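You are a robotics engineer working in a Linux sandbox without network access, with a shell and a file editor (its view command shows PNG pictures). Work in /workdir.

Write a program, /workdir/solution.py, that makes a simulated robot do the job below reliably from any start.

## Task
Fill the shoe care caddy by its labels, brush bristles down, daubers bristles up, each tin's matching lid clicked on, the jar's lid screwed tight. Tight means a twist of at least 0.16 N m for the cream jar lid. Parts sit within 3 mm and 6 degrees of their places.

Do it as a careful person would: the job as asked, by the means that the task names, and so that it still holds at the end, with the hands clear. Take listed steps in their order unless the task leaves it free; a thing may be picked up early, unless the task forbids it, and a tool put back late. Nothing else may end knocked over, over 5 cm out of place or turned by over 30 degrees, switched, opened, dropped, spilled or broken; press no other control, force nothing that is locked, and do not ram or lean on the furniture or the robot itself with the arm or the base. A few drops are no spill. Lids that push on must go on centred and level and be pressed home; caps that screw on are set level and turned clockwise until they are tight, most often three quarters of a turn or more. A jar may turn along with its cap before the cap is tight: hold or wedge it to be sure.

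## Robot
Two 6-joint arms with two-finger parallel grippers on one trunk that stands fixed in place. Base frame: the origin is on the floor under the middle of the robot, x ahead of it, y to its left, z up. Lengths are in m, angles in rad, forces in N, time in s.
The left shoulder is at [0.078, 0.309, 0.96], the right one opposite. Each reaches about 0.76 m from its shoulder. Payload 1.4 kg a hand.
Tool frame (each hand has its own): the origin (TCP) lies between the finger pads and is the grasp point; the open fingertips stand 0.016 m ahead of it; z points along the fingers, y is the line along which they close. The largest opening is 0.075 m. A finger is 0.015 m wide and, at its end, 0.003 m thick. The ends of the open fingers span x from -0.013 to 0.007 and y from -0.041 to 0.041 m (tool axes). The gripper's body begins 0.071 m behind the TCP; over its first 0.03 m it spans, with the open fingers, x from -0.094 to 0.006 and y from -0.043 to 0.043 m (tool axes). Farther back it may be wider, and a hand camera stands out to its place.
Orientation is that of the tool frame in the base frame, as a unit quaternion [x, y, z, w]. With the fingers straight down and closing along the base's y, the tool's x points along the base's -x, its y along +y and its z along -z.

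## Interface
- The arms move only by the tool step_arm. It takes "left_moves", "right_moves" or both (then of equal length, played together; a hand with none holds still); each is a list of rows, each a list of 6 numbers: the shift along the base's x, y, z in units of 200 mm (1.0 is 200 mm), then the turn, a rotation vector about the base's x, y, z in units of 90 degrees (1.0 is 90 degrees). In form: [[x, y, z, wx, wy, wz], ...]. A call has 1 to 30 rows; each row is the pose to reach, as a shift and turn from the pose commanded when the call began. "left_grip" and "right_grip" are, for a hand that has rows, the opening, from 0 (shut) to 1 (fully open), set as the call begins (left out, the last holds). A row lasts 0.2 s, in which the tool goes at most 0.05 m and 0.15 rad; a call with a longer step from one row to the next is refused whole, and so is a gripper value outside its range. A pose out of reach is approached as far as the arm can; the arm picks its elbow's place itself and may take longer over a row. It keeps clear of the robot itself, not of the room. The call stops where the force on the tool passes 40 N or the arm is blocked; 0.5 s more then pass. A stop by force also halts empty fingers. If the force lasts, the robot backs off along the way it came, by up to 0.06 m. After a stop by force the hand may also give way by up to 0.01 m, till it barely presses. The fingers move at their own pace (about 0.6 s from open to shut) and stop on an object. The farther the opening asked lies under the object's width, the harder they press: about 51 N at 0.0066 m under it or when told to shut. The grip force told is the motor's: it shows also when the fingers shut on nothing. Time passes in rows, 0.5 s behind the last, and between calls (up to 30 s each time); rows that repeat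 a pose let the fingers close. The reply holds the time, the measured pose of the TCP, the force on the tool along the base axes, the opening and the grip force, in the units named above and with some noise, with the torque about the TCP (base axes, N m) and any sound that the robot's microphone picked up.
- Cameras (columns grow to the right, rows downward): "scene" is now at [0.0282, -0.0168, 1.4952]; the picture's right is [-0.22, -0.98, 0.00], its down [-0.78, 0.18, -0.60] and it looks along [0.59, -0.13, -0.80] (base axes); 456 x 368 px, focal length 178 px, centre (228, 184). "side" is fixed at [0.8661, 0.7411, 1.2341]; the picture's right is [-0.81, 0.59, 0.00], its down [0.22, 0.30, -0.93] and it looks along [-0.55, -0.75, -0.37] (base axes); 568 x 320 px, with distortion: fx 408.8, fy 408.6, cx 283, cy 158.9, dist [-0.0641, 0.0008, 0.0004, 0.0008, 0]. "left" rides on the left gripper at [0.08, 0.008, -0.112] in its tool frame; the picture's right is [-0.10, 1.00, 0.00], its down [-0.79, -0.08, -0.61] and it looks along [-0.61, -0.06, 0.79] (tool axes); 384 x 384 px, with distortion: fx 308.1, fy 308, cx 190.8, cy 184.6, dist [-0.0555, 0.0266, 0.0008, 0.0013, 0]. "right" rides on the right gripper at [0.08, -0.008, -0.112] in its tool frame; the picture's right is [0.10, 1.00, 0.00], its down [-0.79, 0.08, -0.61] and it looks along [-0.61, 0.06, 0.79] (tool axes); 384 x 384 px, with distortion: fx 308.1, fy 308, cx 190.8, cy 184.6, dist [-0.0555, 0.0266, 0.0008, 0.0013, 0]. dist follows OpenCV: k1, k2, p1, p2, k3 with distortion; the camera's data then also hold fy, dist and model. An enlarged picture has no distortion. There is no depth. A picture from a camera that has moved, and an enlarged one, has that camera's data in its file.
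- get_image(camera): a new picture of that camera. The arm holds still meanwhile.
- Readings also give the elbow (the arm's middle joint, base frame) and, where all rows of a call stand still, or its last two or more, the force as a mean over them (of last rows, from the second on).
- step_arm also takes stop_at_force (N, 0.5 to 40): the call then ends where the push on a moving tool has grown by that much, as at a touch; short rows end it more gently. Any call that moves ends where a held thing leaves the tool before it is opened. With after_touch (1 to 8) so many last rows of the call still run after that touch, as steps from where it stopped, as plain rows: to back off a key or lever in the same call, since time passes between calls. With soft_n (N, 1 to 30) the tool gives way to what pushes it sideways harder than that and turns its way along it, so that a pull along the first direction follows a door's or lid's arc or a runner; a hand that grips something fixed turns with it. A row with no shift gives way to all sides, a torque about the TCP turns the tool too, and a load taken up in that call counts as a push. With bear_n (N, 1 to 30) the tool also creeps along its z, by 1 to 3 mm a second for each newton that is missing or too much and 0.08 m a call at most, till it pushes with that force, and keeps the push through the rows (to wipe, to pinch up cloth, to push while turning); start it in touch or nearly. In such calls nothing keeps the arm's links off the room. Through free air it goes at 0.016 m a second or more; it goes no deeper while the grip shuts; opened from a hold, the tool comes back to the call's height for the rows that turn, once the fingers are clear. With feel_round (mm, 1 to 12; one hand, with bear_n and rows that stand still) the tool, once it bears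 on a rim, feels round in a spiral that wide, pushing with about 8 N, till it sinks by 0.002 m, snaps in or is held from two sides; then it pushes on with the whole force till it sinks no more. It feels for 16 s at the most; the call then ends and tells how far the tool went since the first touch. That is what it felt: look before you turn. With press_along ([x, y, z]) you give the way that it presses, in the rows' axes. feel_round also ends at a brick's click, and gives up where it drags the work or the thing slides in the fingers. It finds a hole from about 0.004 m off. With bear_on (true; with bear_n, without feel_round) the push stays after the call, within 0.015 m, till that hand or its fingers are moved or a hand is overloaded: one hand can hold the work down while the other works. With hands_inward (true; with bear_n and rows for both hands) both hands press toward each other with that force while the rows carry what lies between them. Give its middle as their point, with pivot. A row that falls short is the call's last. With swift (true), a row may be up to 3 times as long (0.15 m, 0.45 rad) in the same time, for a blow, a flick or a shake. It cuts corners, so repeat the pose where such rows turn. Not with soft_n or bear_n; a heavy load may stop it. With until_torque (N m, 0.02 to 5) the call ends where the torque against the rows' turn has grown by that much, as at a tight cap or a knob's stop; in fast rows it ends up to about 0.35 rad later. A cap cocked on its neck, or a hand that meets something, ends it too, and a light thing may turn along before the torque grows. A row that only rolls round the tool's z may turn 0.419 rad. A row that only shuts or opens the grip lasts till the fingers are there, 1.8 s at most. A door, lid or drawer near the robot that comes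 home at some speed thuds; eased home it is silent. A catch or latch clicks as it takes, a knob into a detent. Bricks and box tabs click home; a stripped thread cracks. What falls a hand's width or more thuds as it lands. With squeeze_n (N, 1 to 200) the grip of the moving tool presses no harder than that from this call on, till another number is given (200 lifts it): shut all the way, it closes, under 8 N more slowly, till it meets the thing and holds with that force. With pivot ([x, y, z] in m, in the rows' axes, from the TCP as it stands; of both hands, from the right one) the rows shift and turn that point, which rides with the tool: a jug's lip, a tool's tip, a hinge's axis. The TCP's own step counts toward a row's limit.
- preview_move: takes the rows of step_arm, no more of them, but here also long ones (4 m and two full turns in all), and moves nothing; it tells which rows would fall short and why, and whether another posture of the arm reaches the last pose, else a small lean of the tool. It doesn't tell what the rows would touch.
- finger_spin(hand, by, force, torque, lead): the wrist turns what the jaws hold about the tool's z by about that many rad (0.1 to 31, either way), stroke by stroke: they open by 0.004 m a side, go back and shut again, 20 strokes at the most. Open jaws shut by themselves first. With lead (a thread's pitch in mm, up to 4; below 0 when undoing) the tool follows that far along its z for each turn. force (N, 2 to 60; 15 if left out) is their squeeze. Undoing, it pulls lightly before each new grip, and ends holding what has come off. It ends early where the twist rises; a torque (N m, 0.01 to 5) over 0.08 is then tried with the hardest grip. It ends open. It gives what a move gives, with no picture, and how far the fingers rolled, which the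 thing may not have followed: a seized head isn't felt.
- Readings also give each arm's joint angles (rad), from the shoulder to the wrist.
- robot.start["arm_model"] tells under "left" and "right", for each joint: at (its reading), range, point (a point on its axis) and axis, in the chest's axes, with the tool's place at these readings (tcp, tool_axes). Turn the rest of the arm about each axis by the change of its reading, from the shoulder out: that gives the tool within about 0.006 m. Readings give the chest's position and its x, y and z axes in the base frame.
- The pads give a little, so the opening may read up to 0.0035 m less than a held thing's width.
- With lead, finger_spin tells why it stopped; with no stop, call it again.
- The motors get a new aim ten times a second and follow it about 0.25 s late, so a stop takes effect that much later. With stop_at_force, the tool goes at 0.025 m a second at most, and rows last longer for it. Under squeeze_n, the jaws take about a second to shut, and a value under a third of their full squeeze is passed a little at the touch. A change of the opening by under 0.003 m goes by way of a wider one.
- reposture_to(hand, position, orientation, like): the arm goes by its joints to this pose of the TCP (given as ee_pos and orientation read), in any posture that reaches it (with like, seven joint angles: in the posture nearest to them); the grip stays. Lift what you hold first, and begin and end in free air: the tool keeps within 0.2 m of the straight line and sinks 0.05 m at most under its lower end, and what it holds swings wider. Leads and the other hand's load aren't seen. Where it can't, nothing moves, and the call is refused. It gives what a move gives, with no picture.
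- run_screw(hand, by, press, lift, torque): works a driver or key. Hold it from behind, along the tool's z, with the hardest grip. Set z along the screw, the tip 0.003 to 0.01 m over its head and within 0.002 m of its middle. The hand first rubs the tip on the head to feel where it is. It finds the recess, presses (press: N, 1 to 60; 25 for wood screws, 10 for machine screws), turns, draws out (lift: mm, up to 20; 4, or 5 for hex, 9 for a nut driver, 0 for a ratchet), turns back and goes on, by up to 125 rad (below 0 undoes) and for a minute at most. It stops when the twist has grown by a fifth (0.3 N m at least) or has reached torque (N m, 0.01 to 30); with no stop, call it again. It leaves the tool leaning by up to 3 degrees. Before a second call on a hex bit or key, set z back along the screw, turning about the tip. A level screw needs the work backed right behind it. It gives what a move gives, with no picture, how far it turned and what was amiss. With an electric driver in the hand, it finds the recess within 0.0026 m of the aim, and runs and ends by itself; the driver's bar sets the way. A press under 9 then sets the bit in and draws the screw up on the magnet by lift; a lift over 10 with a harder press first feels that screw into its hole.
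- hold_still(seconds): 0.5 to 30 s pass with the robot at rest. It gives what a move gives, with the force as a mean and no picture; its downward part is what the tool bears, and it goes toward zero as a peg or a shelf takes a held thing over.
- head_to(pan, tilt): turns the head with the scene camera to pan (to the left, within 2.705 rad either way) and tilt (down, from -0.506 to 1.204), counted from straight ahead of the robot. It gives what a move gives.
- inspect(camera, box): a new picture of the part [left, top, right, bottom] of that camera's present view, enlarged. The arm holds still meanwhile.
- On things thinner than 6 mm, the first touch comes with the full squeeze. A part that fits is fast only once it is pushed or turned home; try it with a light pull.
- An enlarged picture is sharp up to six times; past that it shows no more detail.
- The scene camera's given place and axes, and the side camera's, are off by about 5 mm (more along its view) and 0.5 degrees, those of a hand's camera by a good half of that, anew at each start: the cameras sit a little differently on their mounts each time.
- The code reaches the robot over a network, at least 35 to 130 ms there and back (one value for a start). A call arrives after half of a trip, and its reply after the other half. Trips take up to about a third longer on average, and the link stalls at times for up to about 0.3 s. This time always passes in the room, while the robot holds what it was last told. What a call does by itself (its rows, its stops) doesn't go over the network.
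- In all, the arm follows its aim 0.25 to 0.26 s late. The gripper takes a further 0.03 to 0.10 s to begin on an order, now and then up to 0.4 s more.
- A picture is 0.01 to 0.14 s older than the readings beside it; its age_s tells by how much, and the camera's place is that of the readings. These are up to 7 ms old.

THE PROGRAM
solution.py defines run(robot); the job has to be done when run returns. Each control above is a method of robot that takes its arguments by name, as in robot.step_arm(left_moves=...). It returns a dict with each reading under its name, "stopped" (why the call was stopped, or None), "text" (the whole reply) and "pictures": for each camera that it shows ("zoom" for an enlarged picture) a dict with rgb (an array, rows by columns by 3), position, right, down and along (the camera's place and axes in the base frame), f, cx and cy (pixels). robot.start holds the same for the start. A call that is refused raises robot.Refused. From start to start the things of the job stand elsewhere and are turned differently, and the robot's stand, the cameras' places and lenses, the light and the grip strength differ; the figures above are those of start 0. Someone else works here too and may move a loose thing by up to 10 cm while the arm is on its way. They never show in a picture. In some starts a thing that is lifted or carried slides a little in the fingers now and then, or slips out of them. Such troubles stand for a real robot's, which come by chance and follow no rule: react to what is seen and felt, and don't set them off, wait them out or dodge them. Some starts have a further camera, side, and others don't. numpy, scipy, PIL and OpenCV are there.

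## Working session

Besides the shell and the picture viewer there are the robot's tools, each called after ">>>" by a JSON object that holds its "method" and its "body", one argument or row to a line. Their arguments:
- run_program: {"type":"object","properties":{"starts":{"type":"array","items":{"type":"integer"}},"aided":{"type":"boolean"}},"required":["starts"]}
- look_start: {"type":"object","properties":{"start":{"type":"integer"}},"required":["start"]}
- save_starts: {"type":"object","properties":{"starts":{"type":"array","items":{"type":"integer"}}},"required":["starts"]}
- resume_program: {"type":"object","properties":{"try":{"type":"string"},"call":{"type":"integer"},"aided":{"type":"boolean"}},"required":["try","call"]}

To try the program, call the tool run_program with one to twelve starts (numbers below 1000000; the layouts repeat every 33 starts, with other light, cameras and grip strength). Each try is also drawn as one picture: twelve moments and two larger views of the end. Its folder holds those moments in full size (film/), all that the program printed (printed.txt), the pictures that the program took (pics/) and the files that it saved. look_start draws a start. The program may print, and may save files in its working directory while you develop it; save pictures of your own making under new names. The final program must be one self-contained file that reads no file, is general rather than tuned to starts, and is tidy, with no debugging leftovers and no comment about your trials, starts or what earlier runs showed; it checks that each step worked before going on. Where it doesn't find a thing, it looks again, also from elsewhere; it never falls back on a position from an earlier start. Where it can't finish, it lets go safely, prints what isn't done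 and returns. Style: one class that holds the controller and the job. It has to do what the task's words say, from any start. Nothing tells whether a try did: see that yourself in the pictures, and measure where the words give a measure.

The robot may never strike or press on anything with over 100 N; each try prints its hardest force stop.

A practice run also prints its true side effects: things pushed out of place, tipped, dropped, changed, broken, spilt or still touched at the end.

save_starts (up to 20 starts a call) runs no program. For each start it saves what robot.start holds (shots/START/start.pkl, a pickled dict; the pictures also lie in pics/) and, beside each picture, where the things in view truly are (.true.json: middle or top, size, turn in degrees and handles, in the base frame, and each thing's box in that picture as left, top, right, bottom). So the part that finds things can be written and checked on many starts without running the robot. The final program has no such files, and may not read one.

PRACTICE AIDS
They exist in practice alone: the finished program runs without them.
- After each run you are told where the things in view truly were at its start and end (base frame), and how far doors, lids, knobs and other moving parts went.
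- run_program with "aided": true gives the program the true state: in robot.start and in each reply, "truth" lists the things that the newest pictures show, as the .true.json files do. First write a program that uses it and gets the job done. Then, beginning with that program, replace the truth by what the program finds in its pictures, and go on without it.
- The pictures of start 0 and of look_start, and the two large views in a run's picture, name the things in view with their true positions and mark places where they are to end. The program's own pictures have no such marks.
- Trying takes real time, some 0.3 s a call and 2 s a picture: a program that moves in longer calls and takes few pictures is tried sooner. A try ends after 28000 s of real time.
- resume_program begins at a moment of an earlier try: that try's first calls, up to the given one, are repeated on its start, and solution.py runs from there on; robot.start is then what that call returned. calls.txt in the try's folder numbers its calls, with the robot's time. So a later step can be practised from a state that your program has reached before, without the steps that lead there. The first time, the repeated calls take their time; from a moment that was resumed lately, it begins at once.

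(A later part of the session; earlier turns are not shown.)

View /workdir/runs/056_start1075/film.png

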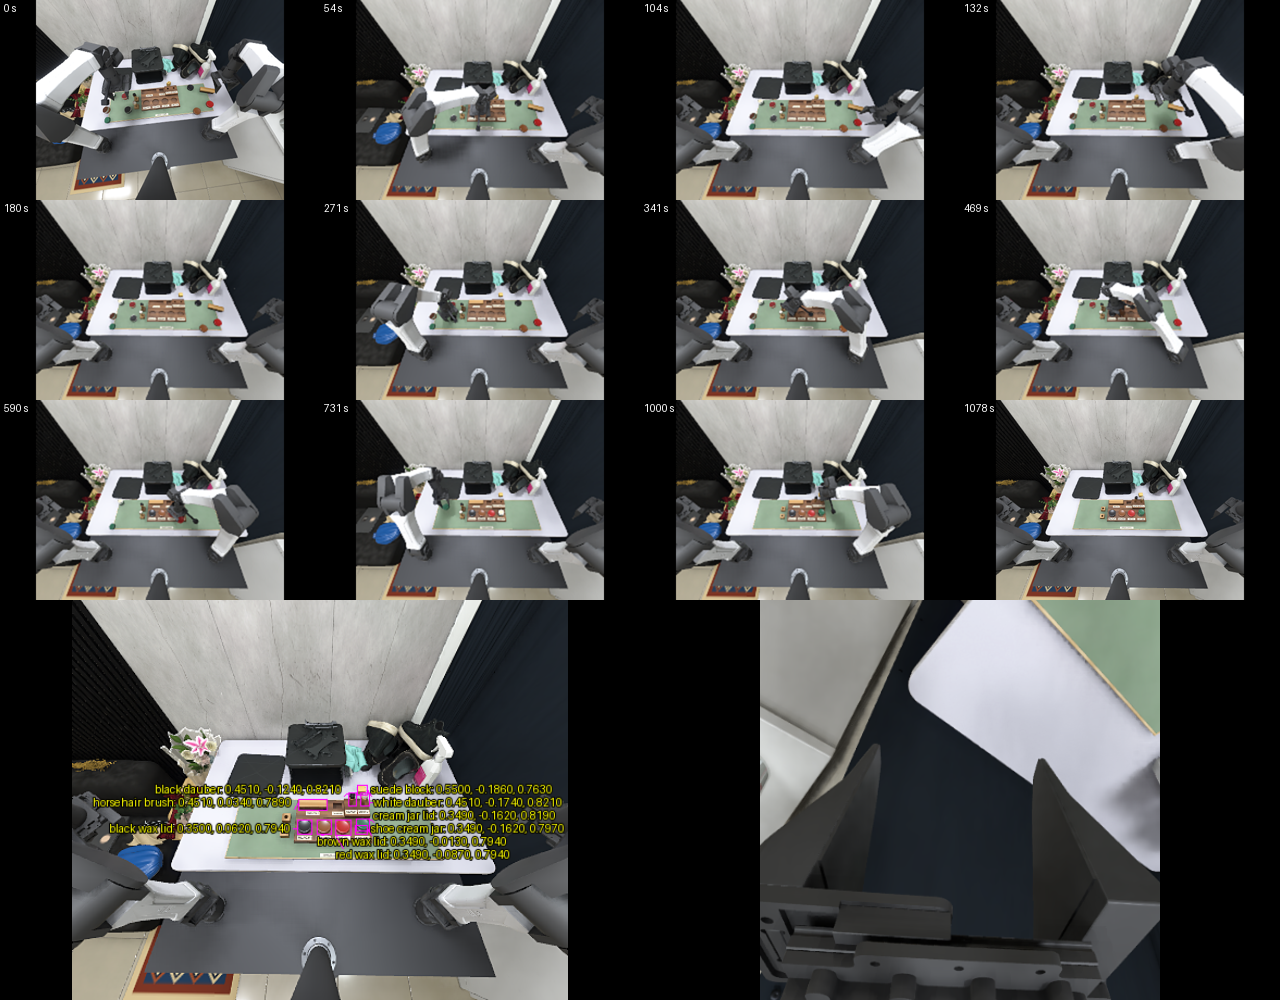

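```bash
cd /workdir && awk '$1>=31 && $1<=60' runs/056_start1075/log.txt | cut -c1-220; sed -n 31,60p runs/056_start1075/calls.txt | cut -c1-200; ls runs/056_start1075/views | head -20
```

```text
  31   98.4  cal right v11 sup 0.77 n 26 jump [1.9 0.5 0.0 | 0.0 -0.0 -0.3] sd [0.7 0.9 1.6 | 0.3 0.4 0.1]
  31   98.4 PLAN suede block rr4.8@55L33(20,-220,t0) 21.2s
  31   98.4 CHECKPOINT 31 MOVE suede block rr4.8@55L33(20,-220,t0)
  35  115.0  follow right True dq [-0.2 -0.2  0.5 -0.3 -0.1 -0.1]
  36  115.0  cal right v12 sup 0.76 n 54 jump [-0.6 1.3 -0.9 | 0.2 0.2 0.6] sd [0.1 0.1 0.1 | 0.1 0.1 0.1]
  36  115.0  located suede block merit 1.13 sup 0.74 n 31 [-1.2 2.5 2.4 | 3.6 1.1 4.3] (128.2 -93.9 -4.2 t19.2)
  40  121.8  settle 0.3 in 3 miss [-0.1 0.1 -0.4 | 0.3 0.3 0.2]
  41  123.7  grip 0.0 -> 42.3 59.0
  42  125.1  grip 66.2 -> 66.3 0.0
  43  127.3  pick False
  43  127.3 RESULT suede block rr4.8@55L33(20,-220,t0) FAILED calls 12 (128.2 -93.9 -4.2 t19.2) 
  45  138.5  follow right True dq [ 0.2  0.1 -0.8 -0.1  0.2 -0.6]
  48  138.5 PLAN suede block rr5.2@55L33(20,-220,t12) 25.1s
  48  138.5 CHECKPOINT 48 MOVE suede block rr5.2@55L33(20,-220,t12)
  52  157.5  follow right True dq [ 0.   0.  -0.1  0.2 -0.1  0.2]
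  53  157.5  cal right v14 sup 0.73 n 77 jump [0.2 -0.8 -0.3 | -0.2 0.1 -0.1] sd [0.1 0.1 0.1 | 0.1 0.1 0.1]
  53  157.5  located suede block merit 0.40 sup 0.64 n 25 [-3.7 0.3 -5.3 | 1.4 4.4 -0.1] (124.5 -93.6 -9.5 t23.5)
  53  157.5 RESULT suede block rr5.2@55L33(20,-220,t12) lost calls 5  
  54  162.1  follow right True dq [ 0.1  0.3  0.2 -0.5 -0.   0.2]
  56  169.7  follow right True dq [ 0.2 -0.5  0.2  0.2  0.  -0. ]
  59  169.7  found v15 suede block m 1.59 (148.8 -137.5 1.8 t89.9) 
  59  169.7 PLAN suede block NONE 0.8s
  59  169.7 PLAN brush rH0.3@15 1.4s
  59  169.7 CHECKPOINT 59 MOVE brush rH0.3@15
31 98.5 s inspect
32 103.8 s reposture_to
33 110.5 s step_arm
34 113.3 s step_arm
35 115.0 s step_arm
36 115.0 s inspect
37 118.8 s step_arm
38 119.8 s step_arm
39 120.8 s step_arm
40 121.8 s step_arm
41 123.7 s step_arm
42 125.1 s step_arm
43 127.3 s step_arm
44 132.1 s step_arm
45 138.5 s step_arm
46 138.6 s inspect
47 138.7 s inspect
48 138.7 s inspect
49 145.3 s reposture_to
50 151.9 s step_arm
51 156.1 s step_arm
52 157.5 s step_arm
53 157.6 s inspect
54 162.1 s step_arm
55 168.7 s step_arm
56 169.7 s step_arm
57 169.8 s inspect
58 169.8 s inspect
59 169.9 s inspect
60 179.8 s reposture_to
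001.pkl
002.pkl
003.pkl
004.pkl
005.pkl
006.pkl
007.pkl
008.pkl
009.pkl
010.pkl
011.pkl
012.pkl
013.pkl
014.pkl
015.pkl
016.pkl
017.pkl
018.pkl
019.pkl
020.pkl
```

```bash
cd /workdir && grep -n "^    def \|^def \|^class " dev/job.py | awk -F: '{printf "%s:%s; ", $1, $2}' | sed 's/    def //g; s/def //g' | cut -c1-9000
```

```text
19:pose(shift=(0, 0, 0), turn=(0, 0, 0)); 29:spin(axis, angle); 33:inv(T); 40:apply(T, points); 45:gap(A, B); 52:moved(T, step); 60:raised(T, height); 64:frame(origin, *axes); 72:norm(v); 76:unit(v); 80:alike(A, B, shift, turn); 86:slope(T); 91:box_distance(points, boxes); 102:contour(corners, paints, closed=True, spacing=4.0, normal=Z); 115:rectangle(x0, x1, y0, y1, z); 119:circle(x, y, z, radius, n=32); 124:joined(records); 128:picked(record, index); 132:carried(T, edges); 138:loft(profile, core=(0, 0)); 175:shape_distance(shape, T, points); 187:outline(shape, T, eye); 264:links(side, q); 274:joints(side, tool); 292:jacobian(side, q, hold); 298:burden(q); 307:joint_room(q); 383:tin_shape(paint); 389:lid_shape(paint, radius, height); 393:dauber_shape(paint); 414:grasps_of(shape, nips); 428:part(name, kind, shape, nips, slot=None, depth=0, on=None); 437:all_parts(); 453:ground_height(points); 461:ground_distance(points); 469:way_up(T); 474:levelled(shape, T); 483:resting(shape, T); 492:tippings(shape, T, on_caddy); 502:lookalikes(part, T); 511:contacts(shape, T, others); 519:wobble(shape, T, others); 526:resting_turns(shape); 536:middle(shape, T); 540:symmetries(shape); 545:turned_like(shape, T, other); 552:leanings(angles, axis, height); 558:class CaddyJob; 561:__init__(self, robot); 572:solids(self, *without); 579:view_of(picture, camera); 585:project(view, points); 590:sample(image, pixels); 597:framed(view, pixels, margin=3); 601:likeness(colours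, paints, side); 615:any_likeness(self, colours, paints); 618:visible(self, view, points, solids=(), fixtures=True); 637:edge_candidates(self, view, edges, axes, spread, reach); 672:align(self, views, edges_in, axes, spread); 706:fit_shape(self, views, shape, T, sigma, axes=None, others=(), fixtures=True); 722:colour_fit(self, view, shape, T, others=()); 742:print_fit(self, view, T, others=()); 755:balance(self, view, gain); 763:label_contrast(self, view, motions); 773:fit_landmarks(self, view, axes, spread, guess=np.eye(4)); 788:zoom(self, camera, lens, pixels, most=6.0); 797:scene_view(self, points, tiles=1); 818:find_caddy(self); 843:overview(self); 853:sameness(self, view, part); 864:unlikeliness(self, view, maps, part, points, aloft); 868:paint_maps(self, view); 873:likely_places(self, view, maps, shape, others); 888:guesses(self, view, maps, part, turns, places, effort); 916:judged(self, view, part, T, sigma, others=()); 929:at_rest(self, view, part, T, spread, others); 944:aslant(self, view, part, T, spread, others); 957:berths(self, part); 962:berths_near(self, part, T); 965:in_berth(self, view, part, T, others); 970:located(self, view, part, T, spread, others=()); 985:sightings(self, view, maps, part, others, effort); 1014:find_parts(self, view, wanted); 1029:survey(self); 1042:take_stock(self, part); 1048:search(self); 1065:new_arm(self, name, side); 1079:call(self, control, **arguments); 1092:read_motors(arm, reply); 1102:slack_at(arm, q); 1106:links_at(self, arm, q, error=None); 1116:nearness(arm, q); 1119:tool_at(self, arm, q=None); 1122:motors_for(self, arm, tool); 1135:reaches(self, arm, tool); 1138:run_rows(self, arm, aims, **options); 1156:step(self, arm, rows, **options); 1164:reset_aim(self, arm); 1176:glide(self, arm, path, rest=2, free=True, **options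); 1190:kick(self, arm, step); 1205:straight(self, arm, goal, pace=0.012); 1215:settle(self, arm, goal, tolerance, hold=pose(NIP), along=Z, tries=10); 1249:bear(self, arm, poses, force); 1257:grip(self, arm, opening, rows=3); 1262:gripper_mask(self, arm, view); 1273:hand_view(self, arm, around=None); 1284:fit_mount(self, arm, views); 1301:calibrate(self, arm, view); 1338:clearance(self, arm, q, opening, without=(), load=None); 1368:backed(tool, shape, T); 1376:grasp_costs(self, arm, part, grasps, poses, gape, lift, wanted=True); 1402:home_costs(self, arm, part, grasps); 1411:seat_of(part); 1415:seats(self, part); 1420:seated(self, part, leeway=1.0); 1429:rest_stations(self, part, lying=False); 1441:drops(part, stations, level=False); 1447:plan(self, part); 1498:move(self, part, cost, a, g, start, lean, gape, goal, home); 1505:lifted(self, arm, q, height); 1517:ways(self, arm, goal); 1533:route(self, arm, goal, opening, without=()); 1556:travel(self, arm, goal, opening=None, without=()); 1563:follow(self, arm, goal, opening=None, without=()); 1577:face(self, arm, spot, height, pitch=0, roll=0); 1589:calibrate_arm(self, arm); 1600:look(self, arm); 1608:withdraw(self, arm, part); 1611:found_as_planned(self, move); 1630:shun(move); 1635:pick(self, move); 1660:holding(self, arm); 1668:look_at_hold(self, arm); 1681:as_held(self, arm, goal); 1685:height_over(self, arm, goal); 1688:rise(self, arm, height); 1692:lower(self, arm, goal); 1702:enter(self, arm, mouth); 1724:put(self, arm, goals, costs, first, depth); 1761:put_down(self, arm, goals, tipping=0.0); 1767:release(self, arm); 1777:press(self, arm, seat, force, turns=(0,)); 1781:click_on(self, arm, seat); 1789:regrip(self, arm, seat); 1799:screw_on(self, arm, seat); 1829:park(self); 1837:next_move(self); 1851:carry(self, move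); 1870:set_aside(self, arm, start); 1879:lower_here(self, arm); 1883:perform(self, move); 1913:free_hands(self); 1921:get_ready(self); 1932:stow_all(self); 1946:work(self); 1966:run(robot); 
```

```bash
cd /workdir && sed -n 1330,1530p dev/job.py
```

```text
            error = arm.error + gain @ (gap(tool, seen) + J @ (error - arm.error))
        arm.error = error
        arm.covariance = arm.covariance - gain @ (covariance - fit.covariance) @ gain.T
        view.camera, view.hand.tool = seen @ arm.mount, seen
        return fit

    # ------------------------------------------------------------ planning

    def clearance(self, arm, q, opening, without=(), load=None):
        """The least room round the arm at each row of motor angles; load is (shape, pose in the tool)."""
        opening = np.broadcast_to(opening, len(q))
        if len(q) > 2000:
            return np.concatenate([self.clearance(arm, q[k:k + 2000], opening[k:k + 2000], without, load)
                                   for k in range(0, len(q), 2000)])
        _, elbow, wrist, _, tool = self.links_at(arm, q)
        spread = opening[:, None, None] / 2 * Y
        fingers = FINGER_BALLS[:, :3] + spread
        groups = [(tool, fingers, FINGER_BALLS), (tool, fingers * (1, -1, 1), FINGER_BALLS),
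                  (tool, BODY_BALLS[:, :3], BODY_BALLS), (wrist, WRIST_BALLS[:, :3], WRIST_BALLS),
                  (elbow, FOREARM_BALLS[:, :3], FOREARM_BALLS)]
        if load:
            skin = apply(load[1], load[0].hull[::len(load[0].hull) // 60 + 1])
            groups.append((tool, skin, np.zeros((len(skin), 4))))
        centres = np.concatenate([apply(T, points) for T, points, _ in groups], 1)
        radii = np.concatenate([balls[:, 3] for _, _, balls in groups])
        low, high = (centres - radii[:, None]).min(1) - 0.02, (centres + radii[:, None]).max(1) + 0.02
        room = np.minimum((box_distance(apply(inv(self.base), centres), TRUNK) - radii).min(1), 0.02)
        for box in np.vstack([GROUND, KEEP_OUT]):
            near = (room > -GRAZE) & (low < box[1::2]).all(1) & (high > box[::2]).all(1)
            room[near] = np.minimum(room[near], (box_distance(centres[near], [box]) - radii).min(1))
        for shape, T in self.solids(*without):
            hull = apply(T, shape.hull)
            near = (room > -GRAZE) & (low < hull.max(0)).all(1) & (high > hull.min(0)).all(1)
            margin = radii + 0.005 * (middle(shape, T)[2] - hull[:, 2].min() > 3 * shape.half.min())
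            room[near] = np.minimum(room[near], (shape_distance(shape, T, centres[near]) - margin).min(1))
        return room

    @staticmethod
    def backed(tool, shape, T):
        """Tool poses drawn back from a grasp, within the fingers' plane, till the tips clear the solid."""
        closing, up = tool[..., :3, 1], way_up(tool)
        way = unit(up - (up * closing).sum(-1, keepdims=True) * closing - tool[..., :3, 2])
        top = (apply(T, shape.hull[::3]) * way[..., None, :]).sum(-1).max(-1)
        nip = (apply(tool, NIP[None])[..., 0, :] * way).sum(-1)
        return pose(way * np.clip(top - nip + 0.016, 0.035, 0.06)[..., None]) @ tool

    def grasp_costs(self, arm, part, grasps, poses, gape, lift, wanted=True):
        """What each grasp costs at each of the part's poses; infinite where it collides or is out of reach."""
        tools = poses[..., None, :, :] @ grasps.tools
        index = np.nonzero((tools[..., 2, 2] < 0.1) & (abs(tools[..., 2, 1]) < 0.45) & wanted)
        tool = tools[index]
        opening = np.minimum(grasps.widths[index[-1]] + np.broadcast_to(gape, len(poses))[index[0]], FULL_OPENING)
        q = self.motors_for(arm, tool)
        room, spare = np.full(len(q), 0.02), joint_room(q)
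        shut = grasps.widths[index[-1]] - 0.005
        closing = norm(poses[..., :2, 3] - self.seat_of(part)[:2, 3]).max() < 0.03
        without = (part, part.on) if closing else (part,)
        for stage, width in ((tool, opening), (tool, shut), (pose(lift * way_up(tool)) @ tool, opening),
                             (self.backed(tool, part.shape, poses[index[:-1]]), opening)):
            alive = np.nonzero((room > -GRAZE) & (spare > -0.015))[0]
            there = q[alive] if stage is tool else self.motors_for(arm, stage[alive])
            spare[alive] = np.minimum(spare[alive], joint_room(there))
            there, alive = there[spare[alive] > -0.015], alive[spare[alive] > -0.015]
            room[alive] = np.minimum(room[alive], self.clearance(arm, there, width[alive], without))
        cost = (0.5 * (1 + tool[:, 2, 2]) + 3 * abs(tool[:, 2, 1]) + 0.04 * q[:, 5] ** 2
                + 0.3 * (q[:, 4] - np.pi / 2) ** 2 + 6 * np.maximum(q[:, 0] - 0.9, 0)
                + 0.8 * np.exp(-np.maximum(room, -GRAZE) / 0.0015) + 0.8 * np.exp(-np.maximum(spare, 0) / 0.07)
                + 200 * np.maximum(-spare, 0) + 0.8 * np.exp((np.cos(q[:, 2] - 0.24) - 0.976) / 0.08))
        costs = np.full(tools.shape[:-2], np.inf)
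        costs[index] = np.where((room > -GRAZE) & (spare > -0.015), cost, np.inf)
        return costs

    def home_costs(self, arm, part, grasps):
        """Grasp costs at the part's seats; a cap's hold for a whole stroke, with the wrist over the fingertips."""
        lever = abs(grasps.tools[:, 2, 0] + 0.24) * (part.kind == 'cap')
        costs = self.grasp_costs(arm, part, grasps, self.seats(part), 0.006, part.depth + 0.016, lever < 0.5)
        if part.kind == 'cap':
            costs = np.max([np.roll(costs, k, 0) for k in range(round(STROKE / (15 * DEG)) + 1)], 0)
        return costs + 12 * lever ** 2

    @staticmethod
    def seat_of(part):
        """Where the part belongs: in its slot, or on the part that it closes."""
        return part.seat if part.on is None else part.on.seat @ pose((part.on.shape.height - part.depth) * Z)

    def seats(self, part):
        """The poses in which the part may go to its place; the brush may lean, which lengthens the arm's reach."""
        leans, _ = leanings((4, 7, 10) if part.kind == 'brush' else (), X, 5 * MM)
        return (self.seat_of(part) @ symmetries(part.shape)[:, None] @ leans).reshape(-1, 4, 4)

    def seated(self, part, leeway=1.0):
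        """Whether the part lies at its place."""
        if part.pose is None:
            return False
        miss = gap(self.seat_of(part) @ symmetries(part.shape), part.pose)
        yaw = 0 if part.shape.round else abs(miss[:, 5]).min()
        worst = max(norm(miss[0, :2]) / 0.0035, abs(miss[0, 2]) / 0.0028, max(slope(part.pose), yaw) / (5 * DEG))
        return bool(worst < leeway)

    def rest_stations(self, part, lying=False):
        """Free places where the part can be put down for a new grasp: upright, and if asked on its side too."""
        shape, stations = part.shape, self.berths(part)[:2 * (part.kind == 'dauber')]
        upright, on_side, _ = (turns[::2] for turns in resting_turns(shape))
        for spots, turns in [(REST_SPOTS, upright)] * (not stations) + [(REST_SPOTS[:6], on_side)] * lying:
            poses = (pose(spots)[:, None] @ turns).reshape(-1, 4, 4)
            poses = raised(poses, -apply(poses, shape.hull)[..., 2].min(1))
            stations += list(poses[box_distance(apply(poses, shape.hull), FIXTURES).min(1) > 3 * MM])
        return np.array([T for T in stations if all(shape_distance(other, place, apply(T, shape.hull)).min() > 0.012
                                                    for other, place in self.solids(part))]).reshape(-1, 4, 4)

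    @staticmethod
    def drops(part, stations, level=False):
        """Poses in which the part may be let go at each station, level or a little tipped; and their costs."""
        tips, angles = leanings(() if level or part.kind == 'dauber' else (10, 18) if part.on else (12,), Y, 0)
        poses = np.concatenate([stations @ tip for tip in tips], 1)
        return raised(poses, -apply(poses, part.shape.hull)[..., 2].min(-1)), np.repeat(3 * angles, stations.shape[1])

    def plan(self, part):
        """The first move of the cheapest way to bring the part home, directly or by putting it down on the way."""
        same, seats, grasps = symmetries(part.shape), self.seats(part), part.grasps
        homes = np.array([self.home_costs(arm, part, grasps) for arm in self.arms])
        home = homes.min(1) + part.penalty
        if part.on is not None and self.seated(part, 2) and (part.kind == 'cap' or part.failures % 2):
            a, g = np.unravel_index(np.argmin(home + grasps.costs), home.shape)
            seat = seats[homes[a, :, g].argmin()]
            return self.move(part, home[a, g], a, g, seat, np.eye(4), 0.012, seat, True)

        axis, height = X, 0.7 * part.shape.height
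        if part.kind == 'block':
            axis, height = np.eye(3)[abs(part.pose[2, :3]).argmax()], part.shape.height / 2
        leans, angles = leanings(ASKEW.get(part.kind, ()), axis, height)
        starts, angles = (part.pose @ same[:, None] @ leans).reshape(-1, 4, 4), np.tile(angles, len(same))
        gapes = 0.016 + 0.025 * angles
        takes = np.array([self.grasp_costs(arm, part, grasps, starts, gapes, part.lift) for arm in self.arms])
        takes += 4 * angles[:, None]
        take = takes.min(1) + grasps.costs + part.penalty

        def first_move(onward, goal, is_home):
            a, s, g = np.unravel_index(np.argmin(take[:, None] + onward), onward.shape)
            k = takes[a, :, g].argmin()
            return self.move(part, take[a, g] + onward[a, s, g], a, g, part.pose @ same[k // len(leans)],
                             leans[k % len(leans)], gapes[k], goal(a, s, g), is_home)

        best = first_move(homes, lambda a, s, g: seats[s], True)
        if best and best.cost < 2.2 or not (np.isfinite(take).any() and np.isfinite(home).any()):
            return best
        for lying, relays in ((False, 1), (True, 1), (True, 3)):
            stations = [T for T in self.rest_stations(part, lying)
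                        if not alike(turned_like(part.shape, T, part.pose), part.pose, 0.008, 8 * DEG)]
            if not stations:
                continue
            stations = np.array(stations)[:, None] @ same[::1 + 2 * lying * part.shape.round]
            drops, tipping = self.drops(part, stations, lying)
            spare = (np.arange(len(grasps.costs)) % 2 == 0) & (grasps.costs < 0.25) & (relays > 1)
            drop, again = (np.array([self.grasp_costs(arm, part, grasps, poses, gape, part.lift, np.isfinite(c) | spare)
                                     for arm, c in zip(self.arms, costs)])
                           for poses, gape, costs in ((drops, 0.014, take), (stations, 0.016, home)))
            drop += tipping[:, None] + 1.0 + 0.3 * part.moves
            onward = home
            for _ in range(relays + 1):
                via = drop.min(2) + (again.min(2) + grasps.costs + onward[:, None]).min((0, 2))[:, None]
                onward = np.minimum(home, via.min(1))
            relay = first_move(via, lambda a, s, g: drops[s, drop[a, s, :, g].argmin()], False)
            best = min(filter(None, (best, relay)), key=lambda move: move.cost, default=None)
            if best and best.cost < take.min() + home.min() + 6:
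                break
        return best

    def move(self, part, cost, a, g, start, lean, gape, goal, home):
        """One carrying of a part: by which arm and grasp, from where and how far askew, to where."""
        if np.isfinite(cost):
            width = part.grasps.widths[g]
            return Record(part=part, cost=cost, arm=self.arms[a], index=a, grasp=part.grasps.tools[g], width=width,
                          opening=min(width + gape, FULL_OPENING), start=start, lean=lean, goal=goal, home=home)

    def lifted(self, arm, q, height):
        """Motor angles with the tool at least this high, drawn in or out as far as the arm's reach asks."""
        tool = self.tool_at(arm, q)
        rise = height - tool[2, 3]
        if rise < 0.004:
            return q
        outward = unit((tool[:3, 3] - (self.base @ arm.stand)[:3, 3]) * (1, 1, 0))
        shifts = rise * (Z + np.array([0, -0.25, 0.25, -0.5, 0.5, -1, 1])[:, None] * outward)
        options = self.motors_for(arm, pose(shifts) @ tool)
        options = options[joint_room(options) > 0]
        return options[0] if len(options) else np.clip(q - [0, rise / 0.4, 0, 0, 0, 0], JOINT_LOW, JOINT_HIGH)

    def ways(self, arm, goal):
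        """Waypoints of ever higher ways to the goal: straight across, tucked in, and round by random poses."""
        yield [arm.q, goal]
        for height in (0.06, 0.075, 0.09, 0.11, 0.135, 0.17, 0.21):
            up, down = ([q, self.lifted(arm, q, min(height, self.tool_at(arm, q)[2, 3] + 0.04)),
                         self.lifted(arm, q, height)] for q in (arm.q, goal))
            yield up + down[::-1]
            for tucked, turned in ((up[-1], down[-1]), (down[-1], up[-1])):
                yield [*up, np.r_[turned[0], tucked[1:]], *down[::-1]]
            tools = self.tool_at(arm, up[-1] + self.random.uniform(0.25, 0.75, (40, 1)) * (down[-1] - up[-1]))
            tools[:, 2, 3] = height
            scatter = np.array([0.07, 0.03, 0, 0.1, 0.3, 0.5]) * np.linspace(0.4, 1.2, 40)[:, None]
            vias = self.motors_for(arm, moved(tools, self.random.normal(size=(40, 6)) * scatter))
            for via in vias[joint_room(vias) > 0][:20 if arm.held or height > 0.15 else 0]:
```

```bash
cd /workdir && sed -n 1530,1967p dev/job.py
```

```text
            for via in vias[joint_room(vias) > 0][:20 if arm.held or height > 0.15 else 0]:
                yield [*up, via, *down[::-1]]

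    def route(self, arm, goal, opening, without=()):
        """A clear path of motor angles to the goal, as low as may be and over the table; None if there is none."""
        load = (arm.held.shape, arm.hold) if arm.held else None
        without = (*without, arm.held)
        best = (-np.inf, None)
        for way in self.ways(arm, goal):
            legs = [np.linspace(a, b, int(max(abs(b - a) / [0.05, 0.05, 0.06, 0.08, 0.08, 0.11])) + 2)[1:]
                    for a, b in zip(way, way[1:]) if (a != b).any()]
            path = np.vstack([arm.q, *legs])
            fine = np.insert(path, np.arange(1, len(path)), (path[1:] + path[:-1]) / 2, axis=0)
            room = self.clearance(arm, fine, opening, without, load)
            places = self.tool_at(arm, fine)[:, :3, 3]
            if load:
                room = np.minimum(room, 0.2 * (places[:, 0] - TABLE[0] + 0.02))
            gone = np.r_[0, np.cumsum(norm(np.diff(places, axis=0)))]
            needed = np.minimum(0.014, np.minimum(room[0] + 0.2 * gone, room[-1] + 0.2 * (gone[-1] - gone)) - MM)
            spare = (room - needed).min()
            if spare > best[0] and room.min() > min(room[0], room[-1], 0.005) - 0.003:
                best = (spare, legs)
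            if spare >= 0:
                break
        return best[1]

    def travel(self, arm, goal, opening=None, without=()):
        """Moves the arm to motor angles by a clear route, after parking the other one."""
        for other in self.arms:
            if other is not arm and norm(other.q - PARKED) > 0.15:
                self.follow(other, PARKED)
        return self.follow(arm, goal, opening, without)

    def follow(self, arm, goal, opening=None, without=()):
        if goal is arm.q or not joint_room(goal) > -0.03:
            return goal is arm.q
        legs = self.route(arm, goal, max(opening or 0, arm.opening), without)
        if legs is None:
            return False
        options = {} if opening is None else {f'{arm.name}_grip': min(opening / FULL_OPENING, 1.0)}
        if len(legs) > 1 and not self.glide(arm, np.vstack([[*leg, leg[-1]] for leg in legs[:-1]]), rest=0, **options):
            return False
        return self.glide(arm, np.linspace(arm.q, goal, len(legs[-1]) + 1)[1:], rest=2, **options)


    # ------------------------------------------------------------ handling

    def face(self, arm, spot, height, pitch=0, roll=0):
        """Brings the hand to some height, with its camera on the spot or as near to that as the arm reaches."""
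        stand = (self.base @ arm.stand)[:3, 3]
        heading = np.arctan2(spot[1] - stand[1], spot[0] - stand[0])
        turn = spin(Z, heading + roll * DEG) @ spin(Y, pitch * DEG) @ FINGERS_DOWN
        sight = turn[:3, :3] @ (Z - 0.4 * X)
        aims = np.linspace(spot, stand * (1, 1, 0), 30)
        options = self.motors_for(arm, pose(aims + sight * height / sight[2]) @ turn)
        options = options[joint_room(options) > 0.1]
        options = options[self.clearance(arm, options, FULL_OPENING) > 0.018]
        return len(options) > 0 and self.travel(arm, options[0], FULL_OPENING)

    def calibrate_arm(self, arm):
        """Shows the caddy and the board to the hand camera, to learn the arm's errors and the camera's mount."""
        mounted = False
        for x, y, height, pitch, roll in ((-30, 50, 170, 0, 0), (-30, 50, 130, -10, 45), (-30, 50, 130, 10, -45),
                                          (-30, 50, 100, -25, 0), (-60, 200, 170, -10, 0), (70, 380, 130, -10, 0),
                                          (-110, 380, 130, 0, 0), (-110, 380, 110, 20, -50)):
            if self.face(arm, np.array([x, y * arm.side, 0]) * MM, height * MM, pitch, roll):
                view = self.hand_view(arm)
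                mounted = mounted or self.fit_mount(arm, [view]).support > 0.2
                self.calibrate(arm, view)

    def look(self, arm):
        """A picture through the hand camera that also refines the arm's calibration."""
        if arm.held:
            arm.held.pose = self.tool_at(arm) @ arm.hold
        view = self.hand_view(arm)
        self.calibrate(arm, view)
        return view

    def withdraw(self, arm, part):
        self.glide(arm, self.straight(arm, self.backed(self.tool_at(arm), part.shape, part.pose), 0.008))

    def found_as_planned(self, move):
        """Looks at the part from close by; tells whether it lies as the move expects."""
        part = move.part
        view, others = self.look(move.arm), self.solids(part)
        fit = self.located(view, part, move.start, 4, others)
        unmoved = self.judged(view, part, move.start, (2, 2, 1.5, 1, 1, 1.5), others)
        if not alike(fit.pose, move.start, 0.012, 12 * DEG) and unmoved.merit > fit.merit - 0.25:
            fit = unmoved
        confirmed = fit.support > 0.5 and alike(fit.pose, move.start, 0.006, 8 * DEG)
        hidden = part.doubts and unmoved.count <= 12
        if fit.merit < 1.0 - 0.3 * part.doubts and not (confirmed or hidden):
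            part.pose = None
            part.doubts += 1
            self.shun(move)
            return False
        part.pose = fit.pose if fit.merit > 0.6 else move.start
        return alike(part.pose, move.start, 0.015, 14 * DEG)

    @staticmethod
    def shun(move):
        """Makes this grasp and those like it dearer for this arm."""
        part = move.part
        part.penalty[move.index] += 0.7 * (norm(gap(part.grasps.tools, move.grasp)[:, 3:]) < 12 * DEG)

    def pick(self, move):
        """Grasps the part from just above it; tells whether the hand holds it."""
        arm, part = move.arm, move.part
        nip = part.pose @ move.lean @ move.grasp @ pose(NIP)
        to_plan = gap(part.pose, move.start) * (0, 0, 0, 1, 1, 1)
        shares = np.linspace(0, min(1, 5 * DEG / (norm(to_plan) + 1e-9)), 4)
        tools = moved(nip, shares[:, None] * to_plan) @ pose(-NIP)
        tool = tools[np.argmax(np.minimum(joint_room(self.motors_for(arm, tools)), 0.05))]
        if not self.reaches(arm, tool):
            return False
        self.settle(arm, self.backed(tool, part.shape, part.pose) @ pose(NIP), (3, 8, 4, 4))
        self.glide(arm, self.straight(arm, raised(tool, 2 * MM)))
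        if self.settle(arm, tool @ pose(NIP), (1.2, 1.2, 1.5, 1.5)) < 3:
            self.grip(arm, 0, rows=6)
            if move.width - 0.013 < arm.opening < move.width + 0.004:
                hold = inv(self.tool_at(arm)) @ part.pose
                across = Y - hold[1, 2] * hold[:3, 2] if part.shape.round else hold[:3, :3] @ move.grasp[:3, 1]
                centre = middle(part.shape, hold)
                arm.held = part
                arm.hold = arm.taken = pose(centre * (1, 0, 1), np.cross(across, Y)) @ pose(-centre) @ hold
                return True
            self.grip(arm, move.opening)
        self.withdraw(arm, part)
        return False

    def holding(self, arm):
        """Tells whether the fingers still hold their part, and notes it as lost if they do not."""
        if arm.held:
            self.call('hold_still', seconds=0.6)
            if arm.opening < 2 * arm.held.shape.half.min() - 0.014:
                arm.held.pose, arm.held = None, None
        return arm.held is not None

    def look_at_hold(self, arm):
        """Measures how the part lies in the fingers: as it was taken, unless the picture shows that it slid."""
        part = arm.held
        view = self.look(arm)
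        tool = view.hand.tool
        pitch = 0.25 if part.shape.height < 0.02 else 1.2
        fit, slid = (self.fit_shape([view], part.shape, tool @ arm.taken, sigma, tool @ pose(NIP), self.solids(part))
                     for sigma in ((1.5, 1, 1.5, 0.4, pitch, 1), (6, 1, 6, 0.6, 7, 1.5)))
        if slid.support > fit.support + 0.08:
            fit, arm.taken = slid, inv(tool) @ slid.pose
        arm.hold, part.pose = inv(tool) @ fit.pose, fit.pose
        return fit

    def as_held(self, arm, goal):
        """The goal for the held part, turned about its axis as the part is now."""
        return turned_like(arm.held.shape, goal, self.tool_at(arm) @ arm.hold)

    def height_over(self, arm, goal):
        return (self.tool_at(arm) @ arm.hold)[2, 3] - goal[2, 3]

    def rise(self, arm, height):
        tool = self.tool_at(arm)
        self.glide(arm, self.straight(arm, pose(height * way_up(tool)) @ tool), rest=1)

    def lower(self, arm, goal):
        """Lowers the held part in steps till it rests on something; tells how far above the goal that is."""
        height = self.height_over(arm, goal)
        while True:
            aim = height - 9 * MM if height > 12 * MM else -6 * MM
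            self.glide(arm, self.straight(arm, raised(self.as_held(arm, goal), aim) @ inv(arm.hold), 0.005), free=False)
            before, height = height, self.height_over(arm, goal)
            if aim < 0 or height > before - 3 * MM:
                return height

    def enter(self, arm, mouth):
        """Lines the held part up by sight over the mouth of a hole and swings it in by the shoulder alone."""
        swing = self.base[:3, :3] @ jacobian(arm.side, arm.q, arm.hold)[:3, 1]
        along = swing / swing[2]
        tolerance = (0.45, 2.8, 1.5, 20 if arm.held.shape.round else 0.025 / arm.held.shape.half[0])
        for _ in range(4):
            hover = pose(4.5 * MM * along) @ self.as_held(arm, mouth)
            self.settle(arm, hover, tolerance, arm.hold, along)
            if not self.holding(arm):
                return False
            self.look_at_hold(arm)
            if self.settle(arm, hover, tolerance, arm.hold, along, tries=0) < 1.6:
                break
        if self.settle(arm, hover, tolerance, arm.hold, along) > 5:
            return False
        stroke = np.eye(6)[1] * (self.height_over(arm, mouth) + 6 * MM) / -swing[2]
        self.glide(arm, arm.q + np.linspace(0, 1, 4)[1:, None] * stroke, free=False)
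        if self.height_over(arm, mouth) > -1.5 * MM:
            self.step(arm, [[0] * 6] * 3, bear_n=9, feel_round=4, press_along=[0, 0, -1])
            self.reset_aim(arm)
        return self.height_over(arm, mouth) < -1.5 * MM

    def put(self, arm, goals, costs, first, depth):
        """Sets the held part down at one of the goals, so deep in a hole; costs(grasps) rates them for a grasp."""
        goal, offsets, shunned = first, [0, 1.8, -1.8, 0, 3.4, -3.4], np.zeros(len(goals))
        part, allowed = arm.held, max(0.4 * depth, depth - 0.013) if depth else 0.009
        for _ in range(6):
            rated = costs(Record(tools=inv(arm.hold)[None], widths=np.array([arm.opening])))[:, 0] + shunned
            if not np.isfinite(rated).any():
                break
            if goal is None or rated[goal] > rated.min() + 1.5:
                goal = rated.argmin()
            above = self.motors_for(arm, raised(goals[goal], depth + 0.016) @ inv(arm.hold))
            arrived = self.travel(arm, above)
            shunned[goal] += 2 * (not arrived)
            if not self.holding(arm):
                break
            before = arm.hold
            self.look_at_hold(arm)
            if not arrived or norm(gap(before, arm.hold) / np.repeat([5 * MM, 5 * DEG], 3)) > 1:
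                continue
            if not depth:
                self.settle(arm, raised(goals[goal], 0.006), (2, 3, 1.5, 3), arm.hold)
            sight = unit((part.pose[:3, 3] - (self.tool_at(arm) @ arm.mount)[:3, 3]) * (1, 1, 0))
            if not depth or self.enter(arm, pose(offsets.pop(0) * MM * sight + depth * Z) @ goals[goal]):
                short = self.lower(arm, goals[goal])
                if self.holding(arm) and short < allowed:
                    return goals[goal]
                if not depth:
                    shunned[goal] = np.inf
                elif part.kind in ('tin', 'jar'):
                    allowed = depth - 0.003
            if 'snap' in self.sounds and self.holding(arm):
                return goals[goal]
            if not self.holding(arm):
                break
            self.rise(arm, depth + 0.012 - self.height_over(arm, goals[goal]))
        return None

    def put_down(self, arm, goals, tipping=0.0):
        """Sets the held part down for a new grasp, at the best of these poses."""
        part = arm.held
        return self.put(arm, goals, lambda grasps: self.grasp_costs(arm, part, grasps, goals, 0.01, part.lift)
                        + np.reshape(tipping, (-1, 1)), None, 0.025 if part.kind == 'dauber' else 0.0)

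    def release(self, arm):
        """Takes the load off the arm, opens the fingers as far as there is room and draws them clear of the part."""
        part = arm.held
        self.run_rows(arm, [arm.q] * 2)
        openings = arm.opening + np.array([0.015, 0.011, 0.007])
        room = self.clearance(arm, np.tile(arm.q, (3, 1)), openings, (part, part.on))
        part.pose, arm.held = self.tool_at(arm) @ arm.hold, None
        self.grip(arm, openings[np.argmax(room > 0)] if room.max() > 0 else openings[-1])
        self.withdraw(arm, part)

    def press(self, arm, seat, force, turns=(0,)):
        """Bears down on the held lid, centred and level, while it turns clockwise through these angles."""
        return self.bear(arm, raised(seat, self.height_over(arm, seat)) @ spin(Z, -np.array(turns)), force)

    def click_on(self, arm, seat):
        """Presses the held lid home; tells whether it has clicked."""
        for force in (10, 16, 22, 28):
            self.press(arm, self.as_held(arm, seat), force)
            if 'snap' in self.sounds and force > 10:
                return True
        return False

    def regrip(self, arm, seat):
        """Lets go of the cap, turns the hand back to where a stroke begins, and grasps the cap again."""
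        self.run_rows(arm, [arm.q] * 2)
        width, start = arm.opening, raised(seat, self.height_over(arm, seat))
        self.grip(arm, width + 0.022)
        self.glide(arm, self.motors_for(arm, start @ spin(Z, np.linspace(-STROKE, 0, 21)[1:]) @ inv(arm.hold)))
        self.settle(arm, start, (0.6, 0.8, 0.8, 4), arm.hold)
        self.grip(arm, 0, rows=6)
        return abs(arm.opening - width) < 0.003

    def screw_on(self, arm, seat):
        """Turns the held cap in strokes, pressing the jar fast in its pocket; tells whether it has come tight.

        Once the twist shows it tight, the cap is snugged by two more steps under a harder press.
        """
        force, most, twists, tight = 8.0, 1.5 * JAR_PRESS, [], 0
        for stroke in range(7):
            if stroke:
                if not self.regrip(arm, seat):
                    break
                force = min(JAR_PRESS, most)
                self.press(arm, seat, 0.45 * force)
                self.press(arm, seat, 0.8 * force)
            for turns in np.linspace(0, STROKE, 31)[1:].reshape(-1, 3):
                if not self.press(arm, seat, force, turns):
                    most = max(0.9 * force, 0.8 * JAR_PRESS)
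                    force = min(force, most)
                    continue
                twists.append(arm.moment[2])
                if stroke:
                    tight += np.median(twists[-3:]) - arm.drag > TIGHT_TWIST
                    force = np.clip(force + 0.6 * (JAR_PRESS + 3 * (tight > 0) - arm.force[2]), 20, most)
                if tight > 2:
                    return True
            if not stroke and twists:
                arm.drag = min(arm.drag, np.median(twists))
        return tight > 0

    # ------------------------------------------------------------ the job

    def park(self):
        """Takes both hands aside; high over the table while it is not known where every part lies."""
        for arm in self.arms:
            if norm(arm.q - PARKED) > 0.15:
                if any(part.pose is None for part in self.parts):
                    self.follow(arm, self.lifted(arm, arm.q, 0.12))
                self.follow(arm, PARKED)

    def next_move(self):
        """The next move: for the first part that is free to go and easy to move, else for the easiest."""
        moves = []
        for part in sorted(self.parts, key=lambda part: part.failures // 2):
            if part.done or part.pose is None or part.moves >= 12 or not (part.on is None or part.on.done):
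                continue
            body = apply(self.seat_of(part), part.shape.skin.points)
            if all(shape_distance(shape, T, body).min() > -2 * MM for shape, T in self.solids(part, part.on)):
                move = self.plan(part)
                if move and (move.cost < 4 or part.kind == 'block'):
                    return move
                moves += [move] if move else []
        return min(moves, key=lambda move: move.cost, default=None)

    def carry(self, move):
        """Takes the held part to the move's goal, and closes the tin or jar with it; tells whether that worked."""
        arm, part, goal = move.arm, move.part, move.goal
        self.sounds = ''
        if move.start is not goal:
            self.rise(arm, part.lift)
            if not move.home:
                return self.put_down(arm, goal[None]) is not None
            seats = self.seats(part)
            goal = self.put(arm, seats, lambda grasps: self.home_costs(arm, part, grasps),
                            norm(gap(seats, goal)).argmin(), part.depth)
            if goal is None:
                return False
        if part.on is None:
            return True
        closed = (self.click_on if part.kind == 'lid' else self.screw_on)(arm, goal)
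        self.release(arm)
        return closed

    def set_aside(self, arm, start):
        """Sets the held part down at a free place, or where it came from, or else right below the hand."""
        part = arm.held
        goals, tipping = self.drops(part, self.rest_stations(part)[:, None] @ symmetries(part.shape))
        if len(goals) and self.put_down(arm, goals.reshape(-1, 4, 4), np.tile(tipping, len(goals))) is not None:
            return
        if self.holding(arm) and self.put_down(arm, start[None]) is None and self.holding(arm):
            self.lower_here(arm)

    def lower_here(self, arm):
        here = self.tool_at(arm) @ arm.hold
        self.lower(arm, raised(here, TABLE[5] - apply(here, arm.held.shape.hull)[:, 2].min()))

    def perform(self, move):
        """Makes one move, checks by sight where it has left the part, and shuns the grasp if it has failed."""
        arm, part = move.arm, move.part
        part.moves += 1
        self.reset_aim(arm)
        tool = move.start @ move.lean @ move.grasp
        worked = self.travel(arm, self.motors_for(arm, self.backed(tool, part.shape, move.start)), move.opening)
        if worked and not self.found_as_planned(move):
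            return
        if worked and self.pick(move):
            start, part.picked, part.before, part.doubts = part.pose, True, self.scene.view, 0
            worked = self.carry(move)
            if not worked and self.holding(arm):
                self.set_aside(arm, start)
            if self.holding(arm):
                self.release(arm)
            part.placed = worked and move.home
            if part.kind == 'lid' and 'snap' in self.sounds:
                part.placed, part.pose = True, self.seat_of(part)
            elif part.pose is not None:
                fit = self.located(self.look(arm), part, part.pose, 3, self.solids(part))
                part.pose = fit.pose if fit.merit > 0.6 else None
            self.take_stock(part)
            worked = part.done if move.home else worked
        else:
            worked = False
        if not worked:
            part.failures += 1
            self.shun(move)

    def free_hands(self):
        """Brings the arms to rest after a move has broken off, and sets down what they hold."""
        for arm in self.arms:
            self.reset_aim(arm)
            if self.holding(arm):
                self.lower_here(arm)
                self.release(arm)

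    def get_ready(self):
        """Finds the caddy and the parts and calibrates the arms; tells whether the caddy is there."""
        for arm in self.arms:
            self.glide(arm, np.linspace(arm.q, PARKED, 16)[1:])
        if not self.find_caddy():
            return False
        self.survey()
        for arm in self.arms:
            self.calibrate_arm(arm)
        return True

    def stow_all(self):
        """Makes one move after another, with a survey after each, and searches where no move is left."""
        while not all(part.done for part in self.parts):
            move = self.next_move()
            if not move:
                if self.searches == 3:
                    return
                self.searches += 1
                self.search()
                move = self.next_move()
            if move:
                self.perform(move)
            self.survey()

    def work(self):
        """Does the whole job, takes it up anew where a call is refused, and prints what is not done."""
        ready = False
        for attempt in range(5):
            try:
                if attempt:
                    self.free_hands()
                if ready:
                    self.survey()
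                ready = ready or self.get_ready()
                if ready:
                    self.stow_all()
                    self.park()
                    break
            except (self.robot.Refused, ValueError, IndexError) as error:
                print(f'A step broke off: {error}')
        left = [part.name for part in self.parts if not part.done]
        print(f'Not done: {", ".join(left)}.' if left else 'The caddy is filled and all lids are on.')


def run(robot):
    CaddyJob(robot).work()
```

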